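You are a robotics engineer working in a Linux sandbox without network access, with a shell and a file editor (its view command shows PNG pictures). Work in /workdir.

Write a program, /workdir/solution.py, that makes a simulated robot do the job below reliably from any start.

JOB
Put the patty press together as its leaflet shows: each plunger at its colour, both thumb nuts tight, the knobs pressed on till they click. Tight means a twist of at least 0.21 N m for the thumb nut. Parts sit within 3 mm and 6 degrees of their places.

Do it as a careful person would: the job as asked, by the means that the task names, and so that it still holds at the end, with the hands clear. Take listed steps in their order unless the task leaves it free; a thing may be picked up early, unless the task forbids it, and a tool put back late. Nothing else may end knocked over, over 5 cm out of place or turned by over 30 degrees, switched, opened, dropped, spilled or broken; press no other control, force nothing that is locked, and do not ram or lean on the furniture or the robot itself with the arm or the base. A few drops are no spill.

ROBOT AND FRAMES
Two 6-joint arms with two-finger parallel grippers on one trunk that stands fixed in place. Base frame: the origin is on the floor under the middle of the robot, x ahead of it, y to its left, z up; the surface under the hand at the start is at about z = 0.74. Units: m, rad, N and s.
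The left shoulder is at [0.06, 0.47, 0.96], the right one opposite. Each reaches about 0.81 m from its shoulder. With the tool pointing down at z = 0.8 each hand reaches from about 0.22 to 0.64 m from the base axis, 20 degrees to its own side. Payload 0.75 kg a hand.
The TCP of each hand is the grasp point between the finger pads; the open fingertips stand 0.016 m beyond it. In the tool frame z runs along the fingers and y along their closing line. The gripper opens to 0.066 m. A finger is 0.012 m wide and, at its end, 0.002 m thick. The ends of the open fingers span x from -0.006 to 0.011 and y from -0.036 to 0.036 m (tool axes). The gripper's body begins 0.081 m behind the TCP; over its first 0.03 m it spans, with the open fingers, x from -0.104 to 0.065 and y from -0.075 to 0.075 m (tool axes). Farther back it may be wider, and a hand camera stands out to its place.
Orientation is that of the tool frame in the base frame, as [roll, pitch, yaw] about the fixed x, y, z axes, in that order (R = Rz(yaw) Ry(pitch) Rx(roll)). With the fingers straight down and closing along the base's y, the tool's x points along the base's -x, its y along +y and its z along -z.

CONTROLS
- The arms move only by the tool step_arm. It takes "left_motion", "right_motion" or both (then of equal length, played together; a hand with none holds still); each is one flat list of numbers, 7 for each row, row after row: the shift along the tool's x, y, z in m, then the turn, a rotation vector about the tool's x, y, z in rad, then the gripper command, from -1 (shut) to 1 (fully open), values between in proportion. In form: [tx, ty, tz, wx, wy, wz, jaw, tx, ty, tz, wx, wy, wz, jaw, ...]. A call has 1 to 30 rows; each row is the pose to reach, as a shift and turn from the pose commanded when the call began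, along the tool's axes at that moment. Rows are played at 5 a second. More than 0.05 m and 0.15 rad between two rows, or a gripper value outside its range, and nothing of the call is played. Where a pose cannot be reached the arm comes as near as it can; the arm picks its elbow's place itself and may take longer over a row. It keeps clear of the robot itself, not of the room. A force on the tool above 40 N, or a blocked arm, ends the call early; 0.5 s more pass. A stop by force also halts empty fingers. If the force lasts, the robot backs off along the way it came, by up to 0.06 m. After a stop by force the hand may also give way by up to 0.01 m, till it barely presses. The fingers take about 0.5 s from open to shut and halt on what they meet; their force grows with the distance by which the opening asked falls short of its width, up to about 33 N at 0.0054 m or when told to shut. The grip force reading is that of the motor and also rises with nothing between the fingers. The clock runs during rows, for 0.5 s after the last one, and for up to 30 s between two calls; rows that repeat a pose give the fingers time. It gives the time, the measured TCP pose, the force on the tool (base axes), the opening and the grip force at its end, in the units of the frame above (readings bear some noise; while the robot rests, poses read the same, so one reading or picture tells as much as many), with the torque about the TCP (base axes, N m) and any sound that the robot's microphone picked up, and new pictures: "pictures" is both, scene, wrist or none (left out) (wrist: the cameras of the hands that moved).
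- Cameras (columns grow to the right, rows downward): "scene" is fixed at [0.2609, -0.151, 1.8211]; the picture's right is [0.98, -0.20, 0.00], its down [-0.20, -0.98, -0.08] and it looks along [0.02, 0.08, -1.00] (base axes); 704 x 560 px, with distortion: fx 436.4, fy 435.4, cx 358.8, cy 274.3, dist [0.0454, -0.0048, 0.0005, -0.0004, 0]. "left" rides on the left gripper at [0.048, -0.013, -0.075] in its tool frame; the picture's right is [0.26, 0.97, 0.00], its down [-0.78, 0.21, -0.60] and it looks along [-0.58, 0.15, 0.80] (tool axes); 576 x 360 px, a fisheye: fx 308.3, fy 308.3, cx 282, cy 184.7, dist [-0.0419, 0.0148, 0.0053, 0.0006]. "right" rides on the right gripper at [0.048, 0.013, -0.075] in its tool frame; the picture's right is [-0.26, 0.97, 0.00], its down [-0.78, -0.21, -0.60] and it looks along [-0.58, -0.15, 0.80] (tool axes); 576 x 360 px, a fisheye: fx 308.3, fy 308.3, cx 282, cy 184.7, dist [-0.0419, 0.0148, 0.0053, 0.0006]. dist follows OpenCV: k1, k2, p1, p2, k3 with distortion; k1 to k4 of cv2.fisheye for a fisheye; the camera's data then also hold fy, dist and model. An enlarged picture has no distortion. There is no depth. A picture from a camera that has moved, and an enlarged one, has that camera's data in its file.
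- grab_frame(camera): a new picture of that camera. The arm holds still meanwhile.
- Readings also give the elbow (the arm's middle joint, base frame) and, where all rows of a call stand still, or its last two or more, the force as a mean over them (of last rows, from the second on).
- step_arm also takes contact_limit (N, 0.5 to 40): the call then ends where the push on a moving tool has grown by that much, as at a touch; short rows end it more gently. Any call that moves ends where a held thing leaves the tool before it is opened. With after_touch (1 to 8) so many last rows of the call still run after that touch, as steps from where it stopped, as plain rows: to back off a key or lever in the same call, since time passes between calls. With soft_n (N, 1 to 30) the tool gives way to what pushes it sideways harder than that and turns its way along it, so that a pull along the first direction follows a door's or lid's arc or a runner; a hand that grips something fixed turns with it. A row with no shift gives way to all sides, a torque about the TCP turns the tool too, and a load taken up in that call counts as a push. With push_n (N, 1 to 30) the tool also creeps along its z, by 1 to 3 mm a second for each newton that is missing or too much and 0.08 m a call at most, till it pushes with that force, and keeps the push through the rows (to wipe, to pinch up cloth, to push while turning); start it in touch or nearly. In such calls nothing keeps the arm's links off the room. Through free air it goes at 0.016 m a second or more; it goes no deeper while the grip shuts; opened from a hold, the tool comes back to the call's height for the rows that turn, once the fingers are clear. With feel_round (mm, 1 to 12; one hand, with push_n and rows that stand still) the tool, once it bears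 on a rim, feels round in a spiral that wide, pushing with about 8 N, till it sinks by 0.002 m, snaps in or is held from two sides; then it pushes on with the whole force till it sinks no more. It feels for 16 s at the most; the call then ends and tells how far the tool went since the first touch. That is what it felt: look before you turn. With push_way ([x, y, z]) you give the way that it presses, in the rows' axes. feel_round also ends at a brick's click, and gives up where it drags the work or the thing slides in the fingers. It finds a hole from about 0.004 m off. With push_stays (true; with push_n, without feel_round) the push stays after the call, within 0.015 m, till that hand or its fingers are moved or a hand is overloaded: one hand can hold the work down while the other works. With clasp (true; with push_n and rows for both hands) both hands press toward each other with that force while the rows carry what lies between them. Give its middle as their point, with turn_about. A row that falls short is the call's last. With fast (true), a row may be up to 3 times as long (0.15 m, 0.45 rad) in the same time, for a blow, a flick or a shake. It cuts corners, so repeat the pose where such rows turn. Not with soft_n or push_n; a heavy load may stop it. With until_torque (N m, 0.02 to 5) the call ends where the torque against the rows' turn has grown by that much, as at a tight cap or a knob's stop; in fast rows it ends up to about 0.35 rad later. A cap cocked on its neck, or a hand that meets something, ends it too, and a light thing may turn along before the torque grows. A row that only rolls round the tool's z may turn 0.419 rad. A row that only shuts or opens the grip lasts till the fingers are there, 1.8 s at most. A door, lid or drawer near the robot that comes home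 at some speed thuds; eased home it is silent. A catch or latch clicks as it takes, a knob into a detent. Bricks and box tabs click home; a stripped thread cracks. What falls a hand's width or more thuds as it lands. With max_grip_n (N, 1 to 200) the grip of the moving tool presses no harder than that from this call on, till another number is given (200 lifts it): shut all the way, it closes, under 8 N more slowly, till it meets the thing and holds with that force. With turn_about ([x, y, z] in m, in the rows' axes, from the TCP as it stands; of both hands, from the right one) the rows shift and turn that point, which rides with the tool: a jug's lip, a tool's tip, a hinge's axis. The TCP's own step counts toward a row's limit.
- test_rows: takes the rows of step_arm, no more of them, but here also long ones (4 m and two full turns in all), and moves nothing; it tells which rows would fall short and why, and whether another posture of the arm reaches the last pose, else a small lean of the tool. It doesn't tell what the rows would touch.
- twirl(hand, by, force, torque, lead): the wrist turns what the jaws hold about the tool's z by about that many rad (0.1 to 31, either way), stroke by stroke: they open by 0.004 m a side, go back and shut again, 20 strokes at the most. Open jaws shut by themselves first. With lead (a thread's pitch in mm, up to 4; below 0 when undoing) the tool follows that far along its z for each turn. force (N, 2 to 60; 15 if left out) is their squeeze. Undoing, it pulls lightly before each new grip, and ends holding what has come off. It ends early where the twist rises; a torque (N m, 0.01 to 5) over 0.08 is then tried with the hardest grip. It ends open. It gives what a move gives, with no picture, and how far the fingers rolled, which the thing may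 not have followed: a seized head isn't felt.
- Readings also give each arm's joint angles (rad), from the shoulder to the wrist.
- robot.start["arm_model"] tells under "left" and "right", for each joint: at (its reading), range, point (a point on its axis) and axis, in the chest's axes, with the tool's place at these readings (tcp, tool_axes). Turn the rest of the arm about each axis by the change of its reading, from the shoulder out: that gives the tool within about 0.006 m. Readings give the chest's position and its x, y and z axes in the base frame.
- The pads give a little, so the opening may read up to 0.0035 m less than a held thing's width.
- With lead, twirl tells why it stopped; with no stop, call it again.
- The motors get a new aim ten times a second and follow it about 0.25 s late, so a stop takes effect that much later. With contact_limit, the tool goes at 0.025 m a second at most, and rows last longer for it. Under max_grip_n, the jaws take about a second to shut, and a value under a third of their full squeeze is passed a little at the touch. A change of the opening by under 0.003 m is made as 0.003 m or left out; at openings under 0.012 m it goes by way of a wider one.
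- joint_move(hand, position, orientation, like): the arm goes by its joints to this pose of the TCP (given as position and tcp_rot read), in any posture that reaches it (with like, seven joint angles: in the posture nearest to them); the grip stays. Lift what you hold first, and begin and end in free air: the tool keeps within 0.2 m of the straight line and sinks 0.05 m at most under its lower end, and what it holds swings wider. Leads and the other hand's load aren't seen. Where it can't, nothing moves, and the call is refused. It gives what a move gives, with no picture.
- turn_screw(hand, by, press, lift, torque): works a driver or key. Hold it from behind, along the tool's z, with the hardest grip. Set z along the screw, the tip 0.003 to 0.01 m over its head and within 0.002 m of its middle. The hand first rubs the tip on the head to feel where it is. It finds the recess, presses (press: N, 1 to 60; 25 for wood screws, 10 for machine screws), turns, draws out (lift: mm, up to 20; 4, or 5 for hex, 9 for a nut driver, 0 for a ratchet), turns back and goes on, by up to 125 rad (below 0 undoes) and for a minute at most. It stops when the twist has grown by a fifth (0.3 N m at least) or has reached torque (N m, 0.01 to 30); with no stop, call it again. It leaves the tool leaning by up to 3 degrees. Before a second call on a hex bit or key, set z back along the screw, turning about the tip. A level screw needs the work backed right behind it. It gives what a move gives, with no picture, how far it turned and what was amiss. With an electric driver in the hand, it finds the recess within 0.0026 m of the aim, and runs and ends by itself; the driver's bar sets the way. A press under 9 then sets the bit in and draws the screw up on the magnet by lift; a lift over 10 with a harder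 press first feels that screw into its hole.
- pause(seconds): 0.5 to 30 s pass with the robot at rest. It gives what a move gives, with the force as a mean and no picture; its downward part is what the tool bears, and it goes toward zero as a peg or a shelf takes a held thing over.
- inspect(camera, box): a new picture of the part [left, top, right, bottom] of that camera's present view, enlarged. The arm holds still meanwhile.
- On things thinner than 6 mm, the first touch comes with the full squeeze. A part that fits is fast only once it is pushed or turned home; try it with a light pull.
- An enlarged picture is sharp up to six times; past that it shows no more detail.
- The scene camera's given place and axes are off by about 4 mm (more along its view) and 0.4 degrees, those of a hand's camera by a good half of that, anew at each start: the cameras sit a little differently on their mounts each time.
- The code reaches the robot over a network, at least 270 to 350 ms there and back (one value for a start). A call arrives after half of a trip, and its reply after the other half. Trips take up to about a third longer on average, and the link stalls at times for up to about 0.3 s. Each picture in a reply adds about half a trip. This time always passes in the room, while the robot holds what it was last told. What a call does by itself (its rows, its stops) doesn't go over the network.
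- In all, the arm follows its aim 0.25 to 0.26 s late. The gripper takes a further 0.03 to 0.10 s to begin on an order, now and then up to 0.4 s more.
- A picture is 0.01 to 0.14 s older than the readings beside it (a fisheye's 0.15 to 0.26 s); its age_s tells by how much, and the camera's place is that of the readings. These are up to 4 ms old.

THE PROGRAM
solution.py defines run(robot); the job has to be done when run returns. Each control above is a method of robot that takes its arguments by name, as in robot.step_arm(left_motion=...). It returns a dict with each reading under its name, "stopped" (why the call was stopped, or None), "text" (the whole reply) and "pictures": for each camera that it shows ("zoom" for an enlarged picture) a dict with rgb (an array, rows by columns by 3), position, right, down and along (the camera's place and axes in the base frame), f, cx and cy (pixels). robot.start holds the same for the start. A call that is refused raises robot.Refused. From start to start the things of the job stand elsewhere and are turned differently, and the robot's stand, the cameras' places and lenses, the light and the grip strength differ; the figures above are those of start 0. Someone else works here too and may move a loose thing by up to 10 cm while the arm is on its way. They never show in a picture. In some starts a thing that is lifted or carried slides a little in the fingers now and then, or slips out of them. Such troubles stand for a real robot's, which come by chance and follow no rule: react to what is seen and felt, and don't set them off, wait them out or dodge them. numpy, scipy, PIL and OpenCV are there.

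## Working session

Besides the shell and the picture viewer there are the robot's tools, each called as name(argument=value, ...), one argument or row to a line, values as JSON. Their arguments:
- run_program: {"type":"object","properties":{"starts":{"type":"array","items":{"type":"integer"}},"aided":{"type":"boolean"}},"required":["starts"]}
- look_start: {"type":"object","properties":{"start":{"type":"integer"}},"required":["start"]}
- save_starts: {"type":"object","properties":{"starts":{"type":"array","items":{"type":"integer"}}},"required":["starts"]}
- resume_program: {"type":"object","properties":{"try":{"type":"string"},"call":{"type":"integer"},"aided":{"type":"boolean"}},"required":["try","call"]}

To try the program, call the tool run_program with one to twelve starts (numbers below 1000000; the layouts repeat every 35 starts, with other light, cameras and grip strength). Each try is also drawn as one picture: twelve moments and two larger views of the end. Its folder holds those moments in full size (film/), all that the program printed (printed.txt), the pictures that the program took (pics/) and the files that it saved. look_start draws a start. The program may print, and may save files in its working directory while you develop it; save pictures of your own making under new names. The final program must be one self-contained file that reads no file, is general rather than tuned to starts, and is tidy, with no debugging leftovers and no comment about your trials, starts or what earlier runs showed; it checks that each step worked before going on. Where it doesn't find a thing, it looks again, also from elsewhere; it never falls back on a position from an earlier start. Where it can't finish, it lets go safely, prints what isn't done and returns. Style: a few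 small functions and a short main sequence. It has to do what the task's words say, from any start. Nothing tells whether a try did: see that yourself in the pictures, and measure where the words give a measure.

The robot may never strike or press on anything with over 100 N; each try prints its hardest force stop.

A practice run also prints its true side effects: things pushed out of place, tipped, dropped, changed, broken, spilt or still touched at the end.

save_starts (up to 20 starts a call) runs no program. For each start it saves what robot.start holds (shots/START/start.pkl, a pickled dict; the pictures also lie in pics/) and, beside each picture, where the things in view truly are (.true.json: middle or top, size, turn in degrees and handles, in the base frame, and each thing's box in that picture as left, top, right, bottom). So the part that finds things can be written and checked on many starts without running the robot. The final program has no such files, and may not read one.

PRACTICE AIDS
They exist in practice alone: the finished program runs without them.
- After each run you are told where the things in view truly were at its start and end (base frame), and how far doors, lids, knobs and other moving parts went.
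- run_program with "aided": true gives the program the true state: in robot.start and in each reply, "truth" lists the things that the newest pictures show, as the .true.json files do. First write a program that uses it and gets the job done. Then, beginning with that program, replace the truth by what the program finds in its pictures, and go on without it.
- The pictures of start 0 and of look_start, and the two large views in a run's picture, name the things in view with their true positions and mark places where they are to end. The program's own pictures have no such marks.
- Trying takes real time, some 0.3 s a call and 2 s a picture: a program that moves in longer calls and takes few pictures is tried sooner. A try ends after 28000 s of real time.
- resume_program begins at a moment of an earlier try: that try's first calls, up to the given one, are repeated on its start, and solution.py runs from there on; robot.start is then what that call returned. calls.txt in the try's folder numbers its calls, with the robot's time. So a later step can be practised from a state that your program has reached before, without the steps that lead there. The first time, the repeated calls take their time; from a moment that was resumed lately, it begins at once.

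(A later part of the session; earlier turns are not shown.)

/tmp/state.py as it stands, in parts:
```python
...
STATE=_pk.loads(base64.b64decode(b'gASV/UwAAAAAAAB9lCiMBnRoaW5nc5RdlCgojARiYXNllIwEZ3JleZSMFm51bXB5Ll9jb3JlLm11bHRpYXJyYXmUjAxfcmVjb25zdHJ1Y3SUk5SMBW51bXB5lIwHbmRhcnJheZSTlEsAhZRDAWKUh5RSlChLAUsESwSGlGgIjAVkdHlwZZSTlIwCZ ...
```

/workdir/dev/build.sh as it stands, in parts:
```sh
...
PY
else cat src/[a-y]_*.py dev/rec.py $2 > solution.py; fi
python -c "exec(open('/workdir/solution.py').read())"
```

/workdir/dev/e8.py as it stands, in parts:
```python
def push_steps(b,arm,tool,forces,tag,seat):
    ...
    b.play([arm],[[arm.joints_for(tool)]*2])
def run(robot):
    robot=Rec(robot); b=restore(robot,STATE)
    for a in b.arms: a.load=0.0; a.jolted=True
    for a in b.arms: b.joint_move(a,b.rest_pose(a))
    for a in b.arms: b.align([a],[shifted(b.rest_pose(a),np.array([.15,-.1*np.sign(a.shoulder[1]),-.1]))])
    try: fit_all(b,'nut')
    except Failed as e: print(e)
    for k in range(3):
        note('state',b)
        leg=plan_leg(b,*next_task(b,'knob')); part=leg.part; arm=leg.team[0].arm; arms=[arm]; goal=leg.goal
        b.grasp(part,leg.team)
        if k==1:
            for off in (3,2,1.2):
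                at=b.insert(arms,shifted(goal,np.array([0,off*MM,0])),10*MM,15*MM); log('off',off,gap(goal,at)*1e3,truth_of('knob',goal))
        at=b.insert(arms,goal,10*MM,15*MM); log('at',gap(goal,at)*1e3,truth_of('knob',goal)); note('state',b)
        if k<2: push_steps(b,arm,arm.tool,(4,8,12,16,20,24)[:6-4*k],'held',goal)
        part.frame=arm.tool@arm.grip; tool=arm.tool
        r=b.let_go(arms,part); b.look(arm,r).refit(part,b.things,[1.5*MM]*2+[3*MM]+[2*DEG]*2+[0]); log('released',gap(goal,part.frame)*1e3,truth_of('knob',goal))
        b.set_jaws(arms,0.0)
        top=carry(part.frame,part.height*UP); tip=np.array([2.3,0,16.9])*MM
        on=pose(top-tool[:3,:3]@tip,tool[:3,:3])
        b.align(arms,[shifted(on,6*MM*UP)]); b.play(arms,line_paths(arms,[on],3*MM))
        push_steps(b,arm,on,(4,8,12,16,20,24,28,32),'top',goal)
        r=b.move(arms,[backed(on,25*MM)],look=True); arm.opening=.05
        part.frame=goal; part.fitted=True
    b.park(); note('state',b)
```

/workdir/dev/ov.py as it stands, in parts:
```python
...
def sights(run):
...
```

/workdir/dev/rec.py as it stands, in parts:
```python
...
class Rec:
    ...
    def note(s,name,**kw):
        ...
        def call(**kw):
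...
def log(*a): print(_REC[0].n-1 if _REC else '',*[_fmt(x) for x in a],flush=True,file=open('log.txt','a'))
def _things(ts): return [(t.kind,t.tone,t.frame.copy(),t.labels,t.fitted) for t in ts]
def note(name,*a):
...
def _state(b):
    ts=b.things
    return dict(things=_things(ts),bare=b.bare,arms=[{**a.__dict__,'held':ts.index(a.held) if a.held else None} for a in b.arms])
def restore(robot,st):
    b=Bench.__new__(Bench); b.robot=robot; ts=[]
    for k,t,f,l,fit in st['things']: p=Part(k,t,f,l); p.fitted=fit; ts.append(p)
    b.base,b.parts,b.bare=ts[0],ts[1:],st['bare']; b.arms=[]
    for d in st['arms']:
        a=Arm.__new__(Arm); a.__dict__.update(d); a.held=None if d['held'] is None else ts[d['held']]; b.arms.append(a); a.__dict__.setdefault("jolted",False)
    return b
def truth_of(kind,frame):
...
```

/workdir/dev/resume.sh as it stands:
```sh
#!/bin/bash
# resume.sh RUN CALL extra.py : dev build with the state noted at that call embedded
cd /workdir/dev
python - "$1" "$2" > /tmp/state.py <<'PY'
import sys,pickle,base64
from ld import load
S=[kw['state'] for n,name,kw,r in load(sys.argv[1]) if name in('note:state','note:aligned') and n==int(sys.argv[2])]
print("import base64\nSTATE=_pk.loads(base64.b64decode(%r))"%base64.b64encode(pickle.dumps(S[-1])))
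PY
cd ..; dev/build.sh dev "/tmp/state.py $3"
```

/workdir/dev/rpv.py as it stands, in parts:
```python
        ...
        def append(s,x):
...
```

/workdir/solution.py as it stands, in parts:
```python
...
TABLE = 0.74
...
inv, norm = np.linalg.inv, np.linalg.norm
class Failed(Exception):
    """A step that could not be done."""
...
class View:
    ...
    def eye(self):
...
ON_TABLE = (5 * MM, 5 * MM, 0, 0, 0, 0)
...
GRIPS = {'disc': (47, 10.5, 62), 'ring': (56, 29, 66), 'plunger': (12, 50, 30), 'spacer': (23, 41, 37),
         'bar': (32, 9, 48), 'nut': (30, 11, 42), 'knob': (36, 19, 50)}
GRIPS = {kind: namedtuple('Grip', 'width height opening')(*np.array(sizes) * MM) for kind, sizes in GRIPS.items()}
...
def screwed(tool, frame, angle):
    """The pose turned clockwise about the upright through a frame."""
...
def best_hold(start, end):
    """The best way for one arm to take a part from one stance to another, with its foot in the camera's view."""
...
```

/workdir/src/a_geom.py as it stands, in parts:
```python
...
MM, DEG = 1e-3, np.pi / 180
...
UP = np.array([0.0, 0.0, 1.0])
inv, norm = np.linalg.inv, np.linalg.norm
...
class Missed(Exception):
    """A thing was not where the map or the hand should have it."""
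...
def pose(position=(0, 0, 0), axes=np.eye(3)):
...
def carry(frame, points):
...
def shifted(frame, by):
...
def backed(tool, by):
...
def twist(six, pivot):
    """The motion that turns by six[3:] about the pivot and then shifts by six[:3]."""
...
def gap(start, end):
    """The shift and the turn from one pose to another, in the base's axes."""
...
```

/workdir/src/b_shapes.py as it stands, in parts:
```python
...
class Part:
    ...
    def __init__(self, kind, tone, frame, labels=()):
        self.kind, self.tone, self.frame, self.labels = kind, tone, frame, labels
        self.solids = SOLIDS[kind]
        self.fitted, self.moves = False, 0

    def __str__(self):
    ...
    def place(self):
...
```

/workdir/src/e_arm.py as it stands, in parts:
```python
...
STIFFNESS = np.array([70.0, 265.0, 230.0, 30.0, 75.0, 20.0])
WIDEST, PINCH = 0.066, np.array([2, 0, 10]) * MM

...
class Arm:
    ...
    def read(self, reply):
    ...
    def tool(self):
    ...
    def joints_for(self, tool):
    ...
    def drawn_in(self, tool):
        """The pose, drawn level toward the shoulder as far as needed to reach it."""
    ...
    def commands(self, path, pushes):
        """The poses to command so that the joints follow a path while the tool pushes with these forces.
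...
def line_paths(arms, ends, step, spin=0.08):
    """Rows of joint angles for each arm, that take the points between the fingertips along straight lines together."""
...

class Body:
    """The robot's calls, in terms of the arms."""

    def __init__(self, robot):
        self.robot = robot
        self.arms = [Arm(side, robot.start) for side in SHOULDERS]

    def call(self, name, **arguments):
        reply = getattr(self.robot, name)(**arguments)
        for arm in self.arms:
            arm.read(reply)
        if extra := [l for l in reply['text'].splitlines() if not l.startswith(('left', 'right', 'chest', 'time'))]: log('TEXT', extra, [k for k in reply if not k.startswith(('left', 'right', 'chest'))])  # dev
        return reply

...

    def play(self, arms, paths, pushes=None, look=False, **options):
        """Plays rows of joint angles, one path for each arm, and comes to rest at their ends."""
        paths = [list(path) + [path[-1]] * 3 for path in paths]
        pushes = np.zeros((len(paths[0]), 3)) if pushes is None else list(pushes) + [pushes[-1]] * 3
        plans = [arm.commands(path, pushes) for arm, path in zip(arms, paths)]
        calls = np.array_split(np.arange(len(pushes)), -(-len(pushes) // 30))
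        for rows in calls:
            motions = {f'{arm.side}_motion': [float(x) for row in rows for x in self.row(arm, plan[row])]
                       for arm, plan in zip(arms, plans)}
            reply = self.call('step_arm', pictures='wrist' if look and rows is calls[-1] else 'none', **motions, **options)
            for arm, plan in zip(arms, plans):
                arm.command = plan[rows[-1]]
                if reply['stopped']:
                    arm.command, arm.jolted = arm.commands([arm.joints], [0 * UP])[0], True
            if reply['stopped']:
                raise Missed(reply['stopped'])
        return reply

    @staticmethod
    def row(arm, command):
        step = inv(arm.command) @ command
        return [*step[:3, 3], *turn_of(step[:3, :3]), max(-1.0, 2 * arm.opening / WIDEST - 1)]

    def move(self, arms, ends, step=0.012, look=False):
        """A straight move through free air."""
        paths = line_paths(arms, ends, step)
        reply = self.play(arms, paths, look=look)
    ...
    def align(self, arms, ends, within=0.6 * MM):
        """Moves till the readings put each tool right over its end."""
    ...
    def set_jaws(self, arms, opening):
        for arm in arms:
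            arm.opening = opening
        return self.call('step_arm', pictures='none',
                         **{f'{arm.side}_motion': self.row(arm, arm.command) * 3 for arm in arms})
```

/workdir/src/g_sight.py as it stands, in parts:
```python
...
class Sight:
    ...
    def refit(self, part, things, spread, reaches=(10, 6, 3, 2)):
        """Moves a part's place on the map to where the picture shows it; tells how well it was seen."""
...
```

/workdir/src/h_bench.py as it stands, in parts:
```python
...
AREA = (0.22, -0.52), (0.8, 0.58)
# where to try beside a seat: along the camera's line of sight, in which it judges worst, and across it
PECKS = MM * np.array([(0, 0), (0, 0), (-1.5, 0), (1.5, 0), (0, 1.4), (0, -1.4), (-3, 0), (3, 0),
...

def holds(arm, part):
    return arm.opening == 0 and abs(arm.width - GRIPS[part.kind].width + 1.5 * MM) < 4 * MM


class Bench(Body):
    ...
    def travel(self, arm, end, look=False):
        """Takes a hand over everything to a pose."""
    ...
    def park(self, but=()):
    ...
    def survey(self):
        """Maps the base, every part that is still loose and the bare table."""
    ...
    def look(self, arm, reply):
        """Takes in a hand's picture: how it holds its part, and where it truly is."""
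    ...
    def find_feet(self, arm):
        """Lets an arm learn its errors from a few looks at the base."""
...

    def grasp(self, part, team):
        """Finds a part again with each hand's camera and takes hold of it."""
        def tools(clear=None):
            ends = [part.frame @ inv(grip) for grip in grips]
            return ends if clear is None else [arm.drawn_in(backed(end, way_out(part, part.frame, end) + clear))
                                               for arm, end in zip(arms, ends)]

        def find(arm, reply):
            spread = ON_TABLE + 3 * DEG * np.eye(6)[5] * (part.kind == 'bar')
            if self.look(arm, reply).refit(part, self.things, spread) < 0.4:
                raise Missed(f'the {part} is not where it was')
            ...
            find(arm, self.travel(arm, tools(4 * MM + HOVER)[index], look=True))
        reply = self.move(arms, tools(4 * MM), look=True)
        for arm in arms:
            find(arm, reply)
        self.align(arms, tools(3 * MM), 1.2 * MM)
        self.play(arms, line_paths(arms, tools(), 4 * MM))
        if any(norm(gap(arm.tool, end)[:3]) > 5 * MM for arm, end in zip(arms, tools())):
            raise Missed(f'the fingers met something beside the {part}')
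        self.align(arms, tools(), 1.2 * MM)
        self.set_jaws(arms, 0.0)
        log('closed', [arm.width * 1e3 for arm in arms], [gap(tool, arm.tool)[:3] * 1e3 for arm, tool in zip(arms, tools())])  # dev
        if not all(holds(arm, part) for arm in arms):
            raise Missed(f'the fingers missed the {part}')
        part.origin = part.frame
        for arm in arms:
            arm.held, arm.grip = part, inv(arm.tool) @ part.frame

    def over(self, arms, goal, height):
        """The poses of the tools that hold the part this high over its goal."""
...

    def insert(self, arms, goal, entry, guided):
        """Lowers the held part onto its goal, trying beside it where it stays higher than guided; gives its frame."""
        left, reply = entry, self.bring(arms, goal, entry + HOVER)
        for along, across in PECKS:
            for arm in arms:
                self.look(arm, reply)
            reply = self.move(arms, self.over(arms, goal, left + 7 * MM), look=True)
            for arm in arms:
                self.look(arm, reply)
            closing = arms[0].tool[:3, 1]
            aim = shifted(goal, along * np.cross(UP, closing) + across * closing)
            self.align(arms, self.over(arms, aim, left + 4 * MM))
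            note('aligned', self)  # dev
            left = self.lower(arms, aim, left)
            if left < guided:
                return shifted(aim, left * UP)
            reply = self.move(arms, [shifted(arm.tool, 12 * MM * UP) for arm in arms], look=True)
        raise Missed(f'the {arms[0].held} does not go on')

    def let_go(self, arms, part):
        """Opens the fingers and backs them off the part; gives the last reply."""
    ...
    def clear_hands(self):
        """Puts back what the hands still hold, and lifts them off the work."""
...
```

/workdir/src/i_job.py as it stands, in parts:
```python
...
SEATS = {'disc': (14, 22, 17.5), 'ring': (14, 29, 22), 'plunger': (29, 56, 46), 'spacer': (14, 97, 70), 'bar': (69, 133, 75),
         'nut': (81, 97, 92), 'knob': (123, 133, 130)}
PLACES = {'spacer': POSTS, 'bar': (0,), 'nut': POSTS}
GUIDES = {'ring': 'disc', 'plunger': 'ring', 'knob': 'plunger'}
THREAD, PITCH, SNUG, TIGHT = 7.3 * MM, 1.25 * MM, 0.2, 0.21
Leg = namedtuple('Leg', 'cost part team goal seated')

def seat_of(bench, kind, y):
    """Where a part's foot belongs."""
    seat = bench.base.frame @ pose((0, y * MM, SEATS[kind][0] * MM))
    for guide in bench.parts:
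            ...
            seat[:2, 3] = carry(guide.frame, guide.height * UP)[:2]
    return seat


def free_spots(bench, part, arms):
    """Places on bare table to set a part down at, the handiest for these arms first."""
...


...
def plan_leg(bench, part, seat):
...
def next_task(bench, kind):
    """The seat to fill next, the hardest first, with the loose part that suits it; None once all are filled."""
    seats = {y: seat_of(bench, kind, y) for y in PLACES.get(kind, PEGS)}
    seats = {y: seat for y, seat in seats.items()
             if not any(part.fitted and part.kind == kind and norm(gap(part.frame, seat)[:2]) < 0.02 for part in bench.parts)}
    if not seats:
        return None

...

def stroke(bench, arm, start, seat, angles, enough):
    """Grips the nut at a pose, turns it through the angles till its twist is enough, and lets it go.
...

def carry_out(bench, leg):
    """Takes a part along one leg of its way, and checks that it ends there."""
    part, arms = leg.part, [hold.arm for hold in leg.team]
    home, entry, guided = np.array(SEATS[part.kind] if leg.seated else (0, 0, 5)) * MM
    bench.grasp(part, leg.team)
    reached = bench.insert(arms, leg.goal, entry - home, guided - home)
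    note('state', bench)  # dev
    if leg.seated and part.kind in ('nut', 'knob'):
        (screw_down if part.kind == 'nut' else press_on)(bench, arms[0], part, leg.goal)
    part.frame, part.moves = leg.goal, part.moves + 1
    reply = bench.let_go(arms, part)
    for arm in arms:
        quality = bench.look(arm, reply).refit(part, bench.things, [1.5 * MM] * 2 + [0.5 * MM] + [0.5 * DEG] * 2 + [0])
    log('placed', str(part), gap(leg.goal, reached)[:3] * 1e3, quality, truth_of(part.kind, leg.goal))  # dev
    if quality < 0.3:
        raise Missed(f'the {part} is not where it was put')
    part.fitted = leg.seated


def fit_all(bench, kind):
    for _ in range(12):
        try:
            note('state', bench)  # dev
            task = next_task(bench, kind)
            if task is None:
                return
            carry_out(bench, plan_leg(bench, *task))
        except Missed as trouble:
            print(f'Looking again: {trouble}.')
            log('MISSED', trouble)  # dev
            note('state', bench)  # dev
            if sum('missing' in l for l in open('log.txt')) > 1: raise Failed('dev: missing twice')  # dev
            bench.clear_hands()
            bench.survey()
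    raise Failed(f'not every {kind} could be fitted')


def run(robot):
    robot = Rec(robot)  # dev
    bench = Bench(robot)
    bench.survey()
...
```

```bash
cd /workdir; grep -v -E "locate|mount|route" runs/016_start1/log.txt | cut -c1-200 | awk '!/align/ || NR<12' 
```

```text
8 align 4 [[0.25 0.55 -0.23 1.78 -0.32 0.16]] [0.35]
14 align 4 [[-0.72 -0.25 -0.04 1.21 3.86 -0.20]] [0.51]
14 plan nut 3.14 [[right 14.00 [2.11 -1.88] [1.20 -1.84]]] 
17 refit nut 1.00 [0.01 0.00 0.00 0.00 0.00 0.00]
18 refit nut 0.88 [0.00 0.01 0.00 0.00 0.00 0.00]
19 align 0 [[-0.30 0.66 0.17 2.42 -3.64 1.05]] [-0.81]
21 align 0 [[0.70 0.88 0.25 1.54 1.53 -4.31]] [-0.54]
22 closed [28.70] [[-0.79 -0.78 -0.15]]
24 grip nut 0.98 [89] [-0.57 -0.01 -0.08 0.21 0.15 0.01]
25 grip nut 0.97 [90] [0.17 0.08 -0.22 0.09 -0.00 -0.00]
28 align 2 [[-0.58 0.03 -0.14 -1.50 4.49 -0.01]] [0.04]
29 lower 13.00 [[0.08 0.29 13.65]]
30 lower 9.00 [[0.05 0.50 9.78]]
31 lower -1.50 [[0.49 1.20 8.42]]
33 stroke 105.00 [0.01] 28.70 [0.90 -0.10 1.16] true [0.47, -0.143, 0.836] tilt 0 yaw -79.0
38 stroke 105.00 [0.07] 29.00 [-0.49 -1.04 -0.93] true [0.47, -0.143, 0.835] tilt 0 yaw 176.0
43 stroke 105.00 [0.02] 28.40 [-0.47 -0.73 0.04] true [0.47, -0.143, 0.835] tilt 0 yaw 73.0
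49 stroke 105.00 [-0.01] 29.00 [-1.25 -0.88 0.32] true [0.469, -0.143, 0.834] tilt 0 yaw -32.0
58 stroke 105.00 [0.12] 28.40 [-1.60 -1.20 -0.45] true [0.469, -0.143, 0.834] tilt 0 yaw -136.0
63 stroke 105.00 [-0.02] 29.00 [-1.82 -1.16 -1.39] true [0.469, -0.143, 0.834] tilt 0 yaw 119.0
69 stroke 105.00 [-0.02] 28.40 [-1.90 -1.51 1.65] true [0.469, -0.143, 0.833] tilt 0 yaw 15.0
75 stroke 105.00 [-0.04] 29.00 [-1.90 -1.26 -1.52] true [0.469, -0.143, 0.833] tilt 0 yaw -90.0
80 stroke 105.00 [0.00] 28.40 [-0.94 -0.89 1.55] true [0.469, -0.143, 0.833] tilt 0 yaw 165.0
87 stroke 105.00 [0.01] 29.00 [-1.89 -1.45 0.41] true [0.469, -0.143, 0.832] tilt 0 yaw 60.0
96 stroke 105.00 [-0.09] 28.40 [-1.85 -1.30 -0.38] true [0.469, -0.143, 0.832] tilt 0 yaw -45.0
105 stroke 105.00 [-0.01] 29.00 [-1.52 -1.41 -0.28] true [0.469, -0.143, 0.832] tilt 0 yaw -149.0
114 stroke 105.00 [-0.02 0.08 -0.00 0.04] 28.40 [-1.31 -1.16 0.30] true [0.469, -0.143, 0.831] tilt 0 yaw 106.0
123 stroke 105.00 [-0.05 -0.01 0.11 0.02] 29.00 [-2.11 -1.68 -0.02] true [0.469, -0.143, 0.831] tilt 0 yaw 2.0
131 stroke 105.00 [-0.06 -0.01 0.05 0.01] 28.40 [-1.36 -1.41 -1.28] true [0.469, -0.143, 0.83] tilt 0 yaw -104.0
140 stroke 105.00 [-0.00 -0.06 0.10 -0.04] 29.00 [-1.39 -1.18 -0.74] true [0.469, -0.143, 0.83] tilt 0 yaw 152.0
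148 stroke 105.00 [0.00 0.07 0.02 -0.07] 28.40 [-1.54 -1.29 -0.53] true [0.469, -0.143, 0.83] tilt 0 yaw 47.0
156 stroke 105.00 [0.00 -0.04 0.03 -0.05] 29.00 [-1.09 -0.73 -0.60] true [0.469, -0.143, 0.829] tilt 0 yaw -58.0
164 stroke 105.00 [0.12 0.06 -0.04 0.02] 28.40 [-1.72 -1.32 0.51] true [0.469, -0.143, 0.829] tilt 0 yaw -164.0
173 stroke 105.00 [0.08 0.05 -0.02 -0.08] 29.00 [-1.96 -1.44 -1.83] true [0.469, -0.143, 0.829] tilt 0 yaw 92.0
182 stroke 78.75 [-0.04 0.05 0.26] 28.40 [-1.02 -1.34 -1.78] true [0.469, -0.143, 0.828] tilt 0 yaw 14.0
191 stroke 24.00 [0.14 0.00 0.24 0.39] 28.40 [0.14 -0.85 -1.12] true [0.469, -0.143, 0.828] tilt 0 yaw 10.0
199 stroke 24.00 [0.30 0.09 0.09 0.28] 28.40 [0.87 -2.27 2.26] true [0.469, -0.143, 0.828] tilt 0 yaw 10.0
207 stroke 24.00 [0.25 0.21 0.03 0.41] 28.40 [-0.06 1.45 -0.17] true [0.469, -0.143, 0.828] tilt 0 yaw 9.0
210 refit nut 0.72 [0.22 0.07 0.10 0.04 0.01 -0.00]
210 placed nut [0.00 0.00 8.42] 0.72 true [0.469, -0.143, 0.828] tilt 0 yaw 9.0
210 plan red knob 2.42 [[right 28.00 [2.26 2.20] [0.88 0.55]]] 
212 refit red knob 0.90 [0.06 -0.01 0.00 0.00 0.00 0.00]
213 refit red knob 0.91 [-0.01 0.02 0.00 0.00 0.00 0.00]
220 closed [34.20] [[-0.72 -0.88 0.84]]
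222 grip red knob 0.73 [76] [-0.19 -0.92 -0.53 -0.57 0.60 0.02]
223 grip red knob 0.75 [77] [0.29 -0.03 0.10 -0.02 -0.16 0.01]
227 lower 7.00 [[-0.44 -0.96 7.58]]
228 lower 3.00 [[-0.13 0.31 4.37]]
229 lower -1.50 [[1.00 1.74 2.93]]
229 at [0.00 0.00 2.93 0.00 0.00 0.00] true [0.471, 0.042, 0.877] tilt 1 yaw 65.0
230 held 4 [-0.21 -0.07 -0.19] [5.90 8.50 4.90] 34.20 true [0.471, 0.041, 0.877] tilt 1 yaw 65.0
231 held 8 [-0.41 -0.29 -0.50] [3.80 6.20 8.80] 34.20 true [0.471, 0.041, 0.877] tilt 1 yaw 65.0
232 held 12 [-0.46 -0.85 -0.39] [1.80 1.30 9.80] 34.20 true [0.47, 0.041, 0.877] tilt 1 yaw 65.0
233 held 16 [-0.67 -0.87 -0.71] [3.20 4.50 14.00] 34.20 true [0.47, 0.04, 0.877] tilt 1 yaw 65.0
234 TEXT [heard: snap] [stopped text time heard truth pictures]
234 held 20 [-1.27 -1.07 -1.89] [1.90 2.30 16.70] 34.20 true [0.47, 0.04, 0.876] tilt 1 yaw 65.0
235 held 24 [-1.27 -1.10 -2.03] [0.30 1.10 20.20] 34.20 true [0.47, 0.04, 0.876] tilt 1 yaw 65.0
```

```bash
cd /workdir
python - <<'E'
s=open('src/e_arm.py').read()
old=s[s.index("        plans = [arm.commands"):s.index("    @staticmethod")]
new='''        plans = list(short_steps(np.stack([[arm.command, *arm.commands(path, pushes)] for arm, path in zip(arms, paths)], 1)))
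        calls = np.array_split(plans, -(-len(plans) // 30))
        for rows in calls:
            motions = {f'{arm.side}_motion': [float(x) for command in rows[:, index] for x in self.row(arm, command)]
                       for index, arm in enumerate(arms)}
            reply = self.call('step_arm', pictures='wrist' if look and rows is calls[-1] else 'none', **motions)
            for arm, command in zip(arms, rows[-1]):
                arm.command = arm.commands([arm.joints], [0 * UP])[0] if reply['stopped'] else command
                arm.jolted |= bool(reply['stopped'])
            if reply['stopped']:
                raise Missed(reply['stopped'])
        return reply

'''
s=s.replace(old,new).replace("pushes=None, look=False, **options):","pushes=None, look=False):")
s=s.replace('''class Body:''','''def short_steps(rows):
    """The rows of poses (one for each arm) that follow the first, with more between those that lie too far apart."""
    for starts, ends in zip(rows, rows[1:]):
        sixes = [gap(start, end) for start, end in zip(starts, ends)]
        count = 1 + int(max(max(norm(six[:3]) / 0.047, norm(six[3:]) / 0.14) for six in sixes))
        for share in np.arange(1, count + 1) / count:
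            yield [twist(share * six, start[:3, 3]) @ start for start, six in zip(starts, sixes)]


class Body:''')
s=s.replace('''        self.robot = robot
''','''        self.robot, self.heard = robot, ''
''').replace('''        for arm in self.arms:
            arm.read(reply)
''','''        self.heard += str(reply.get('heard') or '')
        for arm in self.arms:
            arm.read(reply)
''')
s=s.replace("""log('TEXT', extra, [k for k in reply if not k.startswith(('left', 'right', 'chest'))])""","log('TEXT', extra)")
open('src/e_arm.py','w').write(s)
s=open('dev/rec.py').read()
s=s.replace("b.robot=robot; ts=[]","b.robot=robot; b.heard=''; ts=[]")
open('dev/rec.py','w').write(s)
s=open('dev/e8.py').read()
s=s[:s.index("def run")]+'''def run(robot):
    robot=Rec(robot); b=restore(robot,STATE)
    for k in range(3):
        if k:
            note('state',b)
            leg=plan_leg(b,*next_task(b,'knob')); part=leg.part; arm=leg.team[0].arm; arms=[arm]; goal=leg.goal
            b.grasp(part,leg.team)
            if k==1:
                for off in (3.5,2.5,1.5):
                    at=b.insert(arms,shifted(goal,np.array([0,off*MM,0])),10*MM,15*MM); log('off',off,gap(goal,at)*1e3,truth_of('knob',goal))
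            at=b.insert(arms,goal,10*MM,15*MM); log('at',gap(goal,at)*1e3,truth_of('knob',goal)); note('state',b)
        else:
            arm=[a for a in b.arms if a.held][0]; arms=[arm]; part=arm.held; goal=pose(seat_of(b,'knob',66)[:3,3],(arm.tool@arm.grip)[:3,:3])
        part.frame=goal; tool=arm.tool
        r=b.let_go(arms,part); b.look(arm,r).refit(part,b.things,[1.5*MM]*2+[1*MM]+[1*DEG]*2+[0]); log('released',gap(goal,part.frame)*1e3,truth_of('knob',goal))
        b.set_jaws(arms,0.0)
        top=carry(part.frame,part.height*UP); tip=np.array([2.3,0,16.9])*MM
        on=pose(top-tool[:3,:3]@tip,tool[:3,:3])
        b.align(arms,[shifted(on,7*MM*UP)]); b.play(arms,line_paths(arms,[on],3*MM))
        push_steps(b,arm,on,(4,8,12,16,20,24,28,32,36),'top',goal)
        r=b.move(arms,[backed(on,25*MM)],look=True); arm.opening=.05
        part.frame=goal; part.fitted=True
    b.park(); note('state',b)
'''
open('dev/e9.py','w').write(s)
E
dev/resume.sh 016_start1 229 dev/e9.py; tail -8 runs/016_start1/calls.txt
```

```text
713 1916.8 s step_arm
714 1918.9 s step_arm
715 1920.8 s step_arm
716 1922.7 s step_arm
717 1924.6 s step_arm
718 1926.4 s step_arm
719 1928.3 s step_arm
720 1930.2 s step_arm
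```

resume_program(
  try="016_start1",
  call=714,
  aided=true,
)

```text
start 1: the program ran to its end; ended at 2196 s after 123 calls; force stops 0; side effects: none; picture: runs/017_start1/film.png
truly, at the start (base frame, m): ejector disc middle [0.51, 0.19, 0.747], turned 45.0 degrees; mould ring middle [0.293, -0.1, 0.761], turned -3.0 degrees; red plunger middle [0.471, -0.226, 0.792], turned 58.0 degrees; ejector disc middle [0.698, 0.318, 0.747], turned -28.0 degrees; mould ring middle [0.406, 0.196, 0.761], turned -97.0 degrees; yellow plunger middle [0.38, -0.197, 0.792], turned -93.0 degrees; ejector disc middle [0.51, 0.311, 0.747], turned 173.0 degrees; mould ring middle [0.605, 0.171, 0.761], turned 163.0 degrees; green plunger middle [0.609, -0.202, 0.792], turned 98.0 degrees; bridge bar middle [0.378, 0.006, 0.746], turned -92.0 degrees; spacer tube middle [0.574, -0.086, 0.767], turned 65.0 degrees; spacer tube middle [0.623, 0.036, 0.767], turned -101.0 degrees; red plunger knob middle [0.375, -0.301, 0.753], turned 5.0 degrees; yellow plunger knob middle [0.486, -0.32, 0.753], turned -101.0 degrees; green plunger knob middle [0.663, -0.338, 0.753], turned 175.0 degrees; thumb nut middle [0.308, 0.122, 0.747], turned -72.0 degrees
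truly, at the end (base frame, m): mould ring middle [0.469, -0.092, 0.775], turned -21.0 degrees; red plunger middle [0.469, 0.04, 0.821], turned 73.0 degrees; mould ring middle [0.469, 0.041, 0.775], turned -110.0 degrees; yellow plunger middle [0.47, -0.026, 0.821], turned -77.0 degrees; mould ring middle [0.47, -0.025, 0.775], turned 148.0 degrees; green plunger middle [0.469, -0.092, 0.821], turned 114.0 degrees; bridge bar middle [0.469, -0.026, 0.815], turned -90.0 degrees; spacer tube middle [0.469, -0.144, 0.781], turned 96.0 degrees; spacer tube middle [0.47, 0.092, 0.781], turned -131.0 degrees; red plunger knob middle [0.469, 0.04, 0.876], turned 65.0 degrees; yellow plunger knob middle [0.47, -0.026, 0.876], turned -71.0 degrees; green plunger knob middle [0.469, -0.092, 0.876], turned -153.0 degrees; thumb nut middle [0.47, 0.093, 0.828], turned -71.0 degrees; thumb nut middle [0.469, -0.143, 0.828], turned 9.0 degrees; ketchup sample middle [0.355, 0.485, 0.76], turned -90.0 degrees; white plug middle [0.451, -0.594, 0.747], turned -90.0 degrees
```

```bash
cd /workdir; grep -v -E "locate|mount|route|align|grip" runs/017_start1/log.txt | cut -c1-170
```

```text
2 refit red knob 0.89 [0.24 0.06 -0.04 -0.20 -0.02 0.00]
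2 released [0.24 0.06 -0.04 -3.42 -0.35 0.00] true [0.47, 0.041, 0.877] tilt 0 yaw 65.0
10 top 4 [-0.05 -0.58 0.16] [-0.60 -1.90 2.40] 0.00 true [0.469, 0.04, 0.877] tilt 1 yaw 66.0
11 top 8 [-1.01 -1.16 -0.29] [-0.50 -1.20 5.00] 0.00 true [0.468, 0.04, 0.877] tilt 1 yaw 65.0
12 top 12 [-1.42 -1.08 -0.84] [1.50 2.00 10.30] 0.00 true [0.468, 0.04, 0.877] tilt 3 yaw 65.0
13 TEXT [heard: snap]
13 top 16 [-1.96 -1.34 -2.79] [-4.40 -5.40 12.00] 0.00 true [0.468, 0.039, 0.875] tilt 3 yaw 65.0
14 top 20 [-2.41 -1.02 -3.06] [1.10 2.10 16.40] 0.00 true [0.467, 0.04, 0.875] tilt 3 yaw 65.0
15 top 24 [-2.38 -1.75 -2.95] [-1.60 -2.50 20.60] 0.00 true [0.467, 0.039, 0.875] tilt 3 yaw 65.0
16 top 28 [-2.33 -1.31 -3.09] [7.30 9.20 25.20] 0.00 true [0.467, 0.039, 0.875] tilt 3 yaw 65.0
17 top 32 [-2.86 -2.66 -3.44] [0.00 -1.40 26.90] 0.00 true [0.467, 0.038, 0.875] tilt 3 yaw 65.0
18 top 36 [-2.86 -2.75 -3.54] [6.40 9.80 33.80] 0.00 true [0.466, 0.038, 0.875] tilt 3 yaw 64.0
20 plan green knob 0.31 [[right 14.00 [0.92 0.61] [1.22 0.61]]] 
21 refit green knob 1.00 [0.01 0.00 0.00 0.00 0.00 0.00]
22 refit green knob 0.99 [0.00 0.00 0.00 0.00 0.00 0.00]
26 closed [34.20] [[-1.56 -0.15 0.38]]
35 lower 7.00 [[-0.11 -0.44 10.80]]
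36 lower 3.00 [[2.17 1.24 10.76]]
36 off 3.50 [0.00 3.50 10.76 0.00 0.00 0.00] true [0.472, -0.085, 0.886] tilt 1 yaw -154.0
44 lower 7.00 [[2.30 2.06 10.92]]
45 lower 3.00 [[2.38 2.17 10.80]]
45 off 2.50 [0.00 2.50 10.80 0.00 0.00 0.00] true [0.472, -0.086, 0.886] tilt 1 yaw -154.0
54 lower 7.00 [[0.89 1.35 11.16]]
54 off 1.50 [0.00 1.50 11.16 0.00 0.00 0.00] true [0.471, -0.086, 0.886] tilt 1 yaw -154.0
62 lower 7.00 [[-0.25 0.25 7.25]]
63 lower 3.00 [[-1.25 -0.65 3.45]]
64 lower -1.50 [[0.56 0.10 2.40]]
64 at [0.00 0.00 2.40 0.00 0.00 0.00] true [0.47, -0.09, 0.877] tilt 1 yaw -154.0
66 refit green knob 0.98 [-0.02 -1.77 1.29 0.13 -0.21 0.00]
66 released [-0.02 -1.77 1.29 2.31 -3.68 0.00] true [0.47, -0.091, 0.877] tilt 0 yaw -153.0
74 top 4 [-0.06 0.04 0.37] [1.50 1.50 3.60] 0.00 true [0.47, -0.092, 0.877] tilt 0 yaw -153.0
75 top 8 [-1.47 -0.60 -0.15] [0.60 0.60 6.70] 0.00 true [0.469, -0.092, 0.877] tilt 2 yaw -153.0
76 TEXT [heard: snap]
76 top 12 [-0.75 -0.22 -1.10] [2.80 2.20 10.70] 0.00 true [0.469, -0.092, 0.876] tilt 1 yaw -153.0
77 top 16 [-2.26 -1.02 -1.13] [0.50 -0.40 12.20] 0.00 true [0.468, -0.092, 0.876] tilt 1 yaw -153.0
78 top 20 [-1.34 -0.75 -1.67] [3.30 3.60 16.20] 0.00 true [0.468, -0.093, 0.876] tilt 1 yaw -153.0
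79 top 24 [-3.22 -2.68 -1.36] [-4.00 -4.60 19.50] 0.00 true [0.467, -0.094, 0.876] tilt 2 yaw -153.0
80 top 28 [-2.82 -2.26 -1.66] [2.30 1.70 24.40] 0.00 true [0.467, -0.094, 0.876] tilt 1 yaw -153.0
81 top 32 [-2.94 -2.27 -2.08] [-1.00 -0.40 26.50] 0.00 true [0.467, -0.094, 0.876] tilt 1 yaw -153.0
82 top 36 [-3.04 -2.17 -2.17] [0.80 2.20 31.20] 0.00 true [0.467, -0.094, 0.876] tilt 1 yaw -153.0
84 plan yellow knob 0.33 [[right 14.00 [1.91 -0.26] [0.93 -0.22]]] 
85 refit yellow knob 1.00 [-0.01 -0.03 0.00 0.00 0.00 0.00]
86 refit yellow knob 0.97 [0.01 0.00 0.00 0.00 0.00 0.00]
91 closed [34.50] [[0.25 -0.49 0.32]]
100 lower 7.00 [[-0.18 0.46 7.23]]
101 lower 3.00 [[-0.06 -0.10 3.17]]
102 lower -1.50 [[1.32 1.92 2.68]]
102 at [0.00 0.00 2.68 0.00 0.00 0.00] true [0.47, -0.026, 0.877] tilt 2 yaw -71.0
104 refit yellow knob 0.98 [0.13 0.08 0.31 -0.06 0.09 -0.00]
104 released [0.13 0.08 0.31 -1.10 1.62 -0.00] true [0.47, -0.026, 0.877] tilt 0 yaw -72.0
111 top 4 [-0.43 -0.87 0.36] [-4.40 -4.10 2.50] 0.00 true [0.47, -0.027, 0.877] tilt 1 yaw -71.0
112 top 8 [0.47 -0.63 0.08] [2.20 2.50 8.40] 0.00 true [0.47, -0.026, 0.877] tilt 1 yaw -72.0
113 TEXT [heard: snap]
113 top 12 [-0.98 -2.02 -1.51] [-0.90 -1.50 10.40] 0.00 true [0.469, -0.027, 0.876] tilt 4 yaw -71.0
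114 top 16 [-0.88 -1.92 -1.61] [2.20 2.10 14.00] 0.00 true [0.469, -0.027, 0.876] tilt 4 yaw -71.0
115 top 20 [-0.64 -1.96 -1.78] [0.80 2.20 18.10] 0.00 true [0.469, -0.028, 0.876] tilt 4 yaw -71.0
116 top 24 [-0.58 -4.06 -1.74] [-0.60 0.20 19.70] 0.00 true [0.47, -0.029, 0.876] tilt 4 yaw -71.0
117 top 28 [-0.09 -3.43 -2.14] [1.70 4.50 26.50] 0.00 true [0.47, -0.029, 0.876] tilt 4 yaw -71.0
118 top 32 [-0.56 -3.43 -2.29] [3.50 5.00 30.30] 0.00 true [0.469, -0.029, 0.876] tilt 4 yaw -71.0
119 top 36 [-1.60 -3.80 -2.42] [4.30 5.40 32.60] 0.00 true [0.468, -0.029, 0.876] tilt 5 yaw -71.0
```

View /workdir/runs/017_start1/film.png

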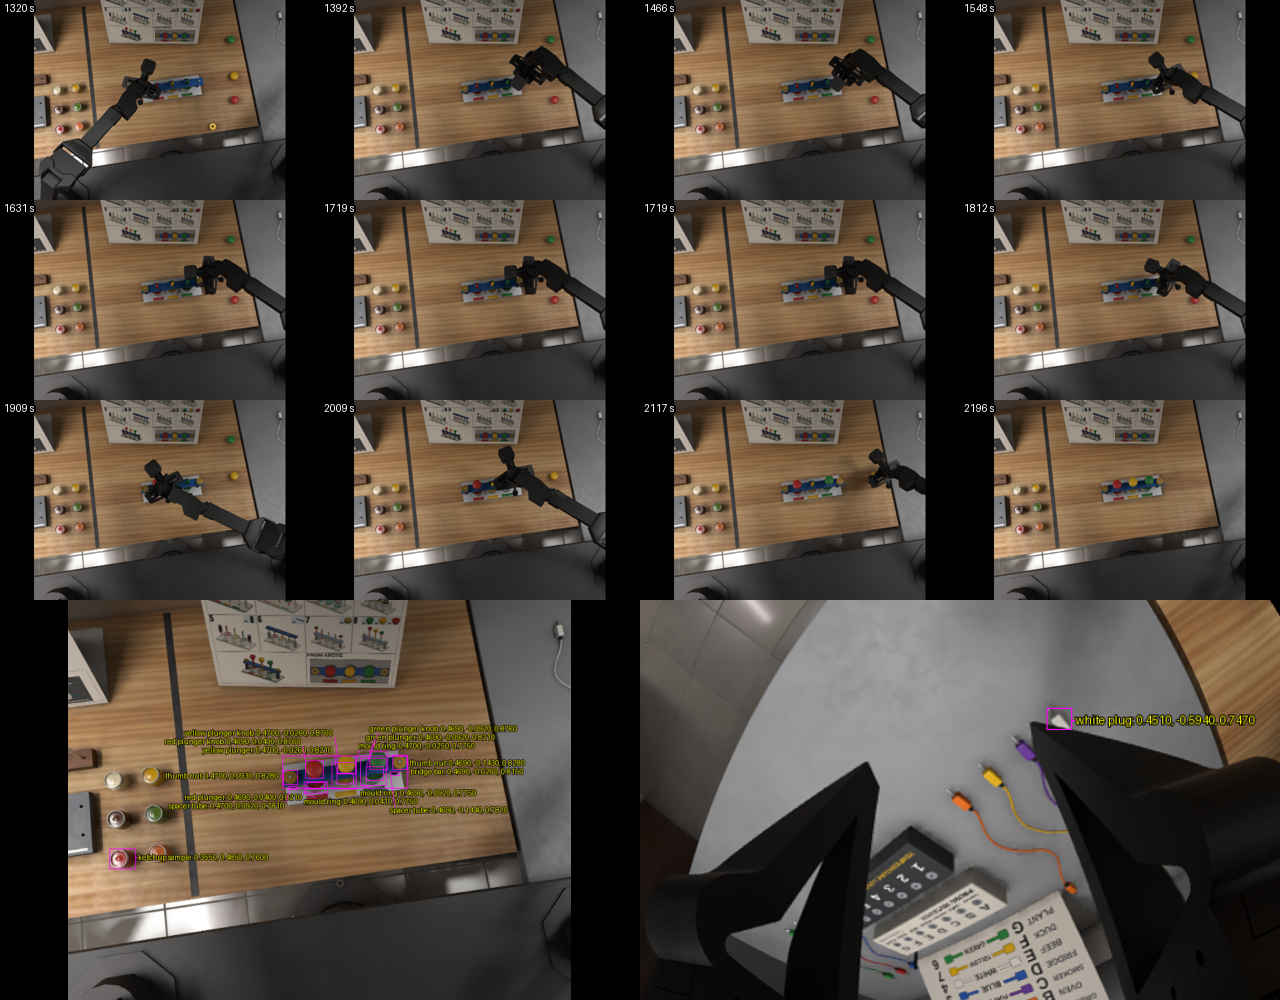

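```bash
cd /workdir
python - <<'E'
s=open('src/b_shapes.py').read()
s=s.replace("        self.fitted, self.moves = False, 0\n","        self.fitted, self.fast, self.moves, self.origin = False, False, 0, frame\n")
open('src/b_shapes.py','w').write(s)

s=open('src/h_bench.py').read()
s=s.replace('''    def grasp(self, part, team):
        """Finds a part again with each hand's camera and takes hold of it."""
''','''    def approach(self, part, team):
        """Finds a part again with each hand's camera and brings the open fingers round it."""
''')
s=s.replace('''            spread = ON_TABLE + 3 * DEG * np.eye(6)[5] * (part.kind == 'bar')
''','''            spread = ON_SEAT if part.fitted else ON_TABLE + 3 * DEG * np.eye(6)[5] * (part.kind == 'bar')
''')
s=s.replace('''        self.align(arms, tools(), 1.2 * MM)
        self.set_jaws(arms, 0.0)
        log('closed', [arm.width * 1e3 for arm in arms], [gap(tool, arm.tool)[:3] * 1e3 for arm, tool in zip(arms, tools())])  # dev
''','''        self.align(arms, tools(), 1.2 * MM)

    def grasp(self, arms, part):
        self.set_jaws(arms, 0.0)
        log('closed', [arm.width * 1e3 for arm in arms])  # dev
''')
s=s.replace('''    def insert(self, arms, goal, entry, guided):''','''    def insert(self, arms, goal, entry, guided, guide=None):''')
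s=s.replace('''            for arm in arms:
                self.look(arm, reply)
            reply = self.move(arms, self.over(arms, goal, left + 7 * MM), look=True)
''','''            sights = [self.look(arm, reply) for arm in arms]
            if guide and sights[0].refit(guide, self.things, ON_SEAT):
                goal = centred(goal, guide)
            reply = self.move(arms, self.over(arms, goal, left + 7 * MM), look=True)
''')
s=s.replace('''def holds(arm, part):''','''def centred(frame, guide):
    """The frame, shifted level till it stands over the middle of another part's top."""
    return shifted(frame, (carry(guide.frame, guide.height * UP) - frame[:3, 3]) * (1, 1, 0))


def holds(arm, part):''')
s=s.replace("# where to try","ON_SEAT = (1.2 * MM, 1.2 * MM, 0.5 * MM, 0.6 * DEG, 0.6 * DEG, 0)\n# where to try")
s=s.replace("if guide and sights[0].refit(guide, self.things, ON_SEAT):","if guide:\n                sights[0].refit(guide, self.things, ON_SEAT)")
open('src/h_bench.py','w').write(s)

s=open('src/i_job.py').read()
old=s[s.index("def seat_of"):s.index("def free_spots")]
s=s.replace(old,'''def fitted_at(bench, kind, frame):
    return next((part for part in bench.parts
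                 if part.fitted and part.kind == kind and norm(gap(part.frame, frame)[:2]) < 0.02), None)


def seat_of(bench, kind, y):
    """Where a part's foot belongs."""
    seat = bench.base.frame @ pose((0, y * MM, SEATS[kind][0] * MM))
    guide = fitted_at(bench, GUIDES.get(kind), seat)
    return centred(seat, guide) if guide else seat


''')
s=s.replace('''    seats = {y: seat for y, seat in seats.items()
             if not any(part.fitted and part.kind == kind and norm(gap(part.frame, seat)[:2]) < 0.02 for part in bench.parts)}
''','''    seats = {y: seat for y, seat in seats.items() if not fitted_at(bench, kind, seat)}
''')
s=s[:s.index("def stroke(")]+'''def carry_out(bench, leg):
    """Takes a part along one leg of its way, and checks that it ends there."""
    part, arms = leg.part, [hold.arm for hold in leg.team]
    home, entry, guided = np.array(SEATS[part.kind] if leg.seated else (0, 0, 5)) * MM
    bench.approach(part, leg.team)
    bench.grasp(arms, part)
    bench.heard = ''
    reached = bench.insert(arms, leg.goal, entry - home, guided - home, fitted_at(bench, GUIDES.get(part.kind), leg.goal))
    note('state', bench)  # dev
    part.frame, part.moves = reached if part.kind == 'nut' else shifted(reached, (leg.goal - reached)[2, 3] * UP), part.moves + 1
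    reply = bench.let_go(arms, part)
    quality = max([bench.look(arm, reply).refit(part, bench.things, ON_SEAT) for arm in arms])
    log('placed', str(part), gap(leg.goal, reached)[:3] * 1e3, quality, truth_of(part.kind, leg.goal))  # dev
    if quality < 0.3:
        raise Missed(f'the {part} is not where it was put')
    part.fitted, part.fast = leg.seated, CLICK in bench.heard


def stance_at(bench, part, kind, rise):
    """The best hand and pose to work on a part that sits on its seat."""
    cloud = bench.cloud(part)
    stances = [kind(arm, part, part.frame, rise, cloud) for arm in bench.arms]
    hold, stance = min(((best_hold(stance, stance), stance) for stance in stances), key=lambda pair: pair[0].cost)
    if hold.arm is None:
        raise Failed(f'the {part} is out of reach')
    return hold, stance


def stroke(bench, arm, start, nut, angles, enough):
    """Grips the nut at a pose, turns it through the angles till its twist is enough, and lets it go.

    Gives the angle that the fingers turned by and the greatest twist that was felt.
    """
    bench.set_jaws([arm], 0.0)
    if not holds(arm, nut):
        raise Missed('the fingers missed the nut')
    twists = []
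    for angle in angles:
        bench.play([arm], line_paths([arm], [screwed(start, nut.frame, angle)], 10 * MM, 0.12))
        twists.append(arm.torque @ arm.reading[:3, 2] / arm.reading[2, 2])
        if twists[-1] > enough:
            break
    log('stroke', angle / DEG, twists, arm.width * 1e3, gap(screwed(start, nut.frame, angle), arm.tool)[:3] * 1e3, truth_of('nut', nut.frame))  # dev
    bench.set_jaws([arm], GRIPS['nut'].opening)
    return angle, max(twists)


def tighten(bench, nut):
    """Runs a nut down its post stroke by stroke, and turns it on till three fresh grips have felt it tight."""
    hold, strokes = stance_at(bench, nut, Strokes, 0.0)
    arm, grip, span = hold.arm, inv(hold.tool) @ nut.frame, strokes.stroke(hold.tool)[1]
    bench.approach(nut, [hold])
    turned, twist_felt, tight = 0.0, 0.0, 0
    while tight < 3 and turned < 9 * 2 * np.pi:
        left, snug = nut.place[2] - TABLE - SEATS['nut'][0] * MM, twist_felt > SNUG
        if turned:
            bench.play([arm], line_paths([arm], [nut.frame @ inv(grip)], 10 * MM, 0.12))
            bench.align([arm], [nut.frame @ inv(grip)], 1.2 * MM)
        steps = np.linspace(0, 25 * DEG, 6) if snug else np.linspace(0, span, 2 + int(span / (35 * DEG) * (left < 3 * MM)))
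        angle, twist_felt = stroke(bench, arm, nut.frame @ inv(grip), nut, steps[1:], 2 * TIGHT if snug else SNUG)
        turned, tight = turned + angle, tight + (snug and twist_felt > 1.15 * TIGHT)
        nut.frame = shifted(nut.frame, -min(left, angle * PITCH / (2 * np.pi)) * UP)
    bench.let_go([arm], nut)
    if tight < 3:
        print('A nut was run down, but did not feel tight.')
    nut.fast = True


def press_on(bench, knob):
    """Presses on a knob with the shut fingertips, ever harder till it clicks."""
    hold, _ = stance_at(bench, knob, Stances, 20 * MM)
    arm, axes = hold.arm, hold.tool[:3, :3]

    def touch():
        return pose(carry(knob.frame, knob.height * UP) - axes @ TIP, axes)
    bench.park(but=[arm])
    arm.opening = GRIPS['knob'].opening
    reply = bench.travel(arm, arm.drawn_in(backed(touch(), 12 * MM)), look=True)
    bench.look(arm, reply).refit(knob, bench.things, ON_SEAT)
    bench.set_jaws([arm], 0.0)
    bench.align([arm], [arm.drawn_in(shifted(touch(), 6 * MM * UP))], 1 * MM)
    bench.heard = ''
    bench.play([arm], line_paths([arm], [touch()], 3 * MM))
    for force in range(4, 37, 4):
        if CLICK not in bench.heard:
            bench.play([arm], [[arm.joints_for(touch())] * 2], [-force * UP] * 2)
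            log('press', force, gap(touch(), arm.tool)[:3] * 1e3, truth_of('knob', knob.frame))  # dev
    knob.fast = CLICK in bench.heard
    bench.move([arm], [backed(touch(), 25 * MM)])
    if not knob.fast:
        raise Missed(f'the {knob} did not click')


def fit_all(bench, kind):
    """Does one step of the leaflet."""
    fasten = {'nut': tighten, 'knob': press_on}.get(kind)
    for _ in range(12):
        try:
            for part in bench.parts:
                if fasten and part.kind == kind and part.fitted and not part.fast:
                    note('state', bench)  # dev
                    fasten(bench, part)
            note('state', bench)  # dev
            task = next_task(bench, kind)
            if task is None:
                return
            carry_out(bench, plan_leg(bench, *task))
        except Missed as trouble:
            print(f'Looking again: {trouble}.')
            log('MISSED', trouble)  # dev
            note('state', bench)  # dev
            if sum('missing' in l for l in open('log.txt')) > 1: raise Failed('dev: missing twice')  # dev
            bench.clear_hands()
            bench.survey()
    raise Failed(f'not every {kind} could be fitted')


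def run(robot):
    robot = Rec(robot)  # dev
    bench = Bench(robot)
    try:
        bench.survey()
        for arm in bench.arms:
            bench.find_feet(arm)
        for kind in SEATS:
            fit_all(bench, kind)
        print('The patty press is put together.')
    except Failed as trouble:
        print(f'Not done: {trouble}.')
        bench.clear_hands()
    bench.park()
'''
s=s.replace("THREAD, PITCH, SNUG, TIGHT = 7.3 * MM, 1.25 * MM, 0.2, 0.21","PITCH, SNUG, TIGHT, CLICK = 1.25 * MM, 0.2, 0.21, 'snap'")
s=s.replace("'knob': (123, 133, 130)","'knob': (123, 133, 129)")
open('src/i_job.py','w').write(s)
s=open('src/e_arm.py').read()
s=s.replace("WIDEST, PINCH = 0.066, np.array([2, 0, 10]) * MM","WIDEST, PINCH, TIP = 0.066, np.array([2, 0, 10]) * MM, np.array([2.3, 0, 16.9]) * MM")
open('src/e_arm.py','w').write(s)
s=open('dev/rec.py').read()
s=s.replace("return dict(things=_things(ts),","return dict(things=_things(ts),more=[dict(fast=t.fast,moves=t.moves,origin=t.origin) for t in ts],")
s=s.replace("    b.base,b.parts,b.bare=","    for p,m in zip(ts,st.get('more',[])): p.__dict__.update(m)\n    b.base,b.parts,b.bare=")
open('dev/rec.py','w').write(s)
E
dev/build.sh dev; python -m pyflakes solution.py 2>/dev/null | head; sed -n '/def approach/,/def over/p' src/h_bench.py
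```

```text
    def approach(self, part, team):
        """Finds a part again with each hand's camera and brings the open fingers round it."""
        def tools(clear=None):
            ends = [part.frame @ inv(grip) for grip in grips]
            return ends if clear is None else [arm.drawn_in(backed(end, way_out(part, part.frame, end) + clear))
                                               for arm, end in zip(arms, ends)]

        def find(arm, reply):
            spread = ON_SEAT if part.fitted else ON_TABLE + 3 * DEG * np.eye(6)[5] * (part.kind == 'bar')
            if self.look(arm, reply).refit(part, self.things, spread) < 0.4:
                raise Missed(f'the {part} is not where it was')
        arms, grips = [hold.arm for hold in team], [inv(hold.tool) @ part.frame for hold in team]
        self.park(but=arms)
        for index, arm in enumerate(arms):
            arm.opening = GRIPS[part.kind].opening
            find(arm, self.travel(arm, tools(4 * MM + HOVER)[index], look=True))
        reply = self.move(arms, tools(4 * MM), look=True)
        for arm in arms:
            find(arm, reply)
        self.align(arms, tools(3 * MM), 1.2 * MM)
        self.play(arms, line_paths(arms, tools(), 4 * MM))
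        if any(norm(gap(arm.tool, end)[:3]) > 5 * MM for arm, end in zip(arms, tools())):
            raise Missed(f'the fingers met something beside the {part}')
        self.align(arms, tools(), 1.2 * MM)

    def grasp(self, arms, part):
        self.set_jaws(arms, 0.0)
        log('closed', [arm.width * 1e3 for arm in arms])  # dev
        if not all(holds(arm, part) for arm in arms):
            raise Missed(f'the fingers missed the {part}')
        part.origin = part.frame
        for arm in arms:
            arm.held, arm.grip = part, inv(arm.tool) @ part.frame

    def over(self, arms, goal, height):
```

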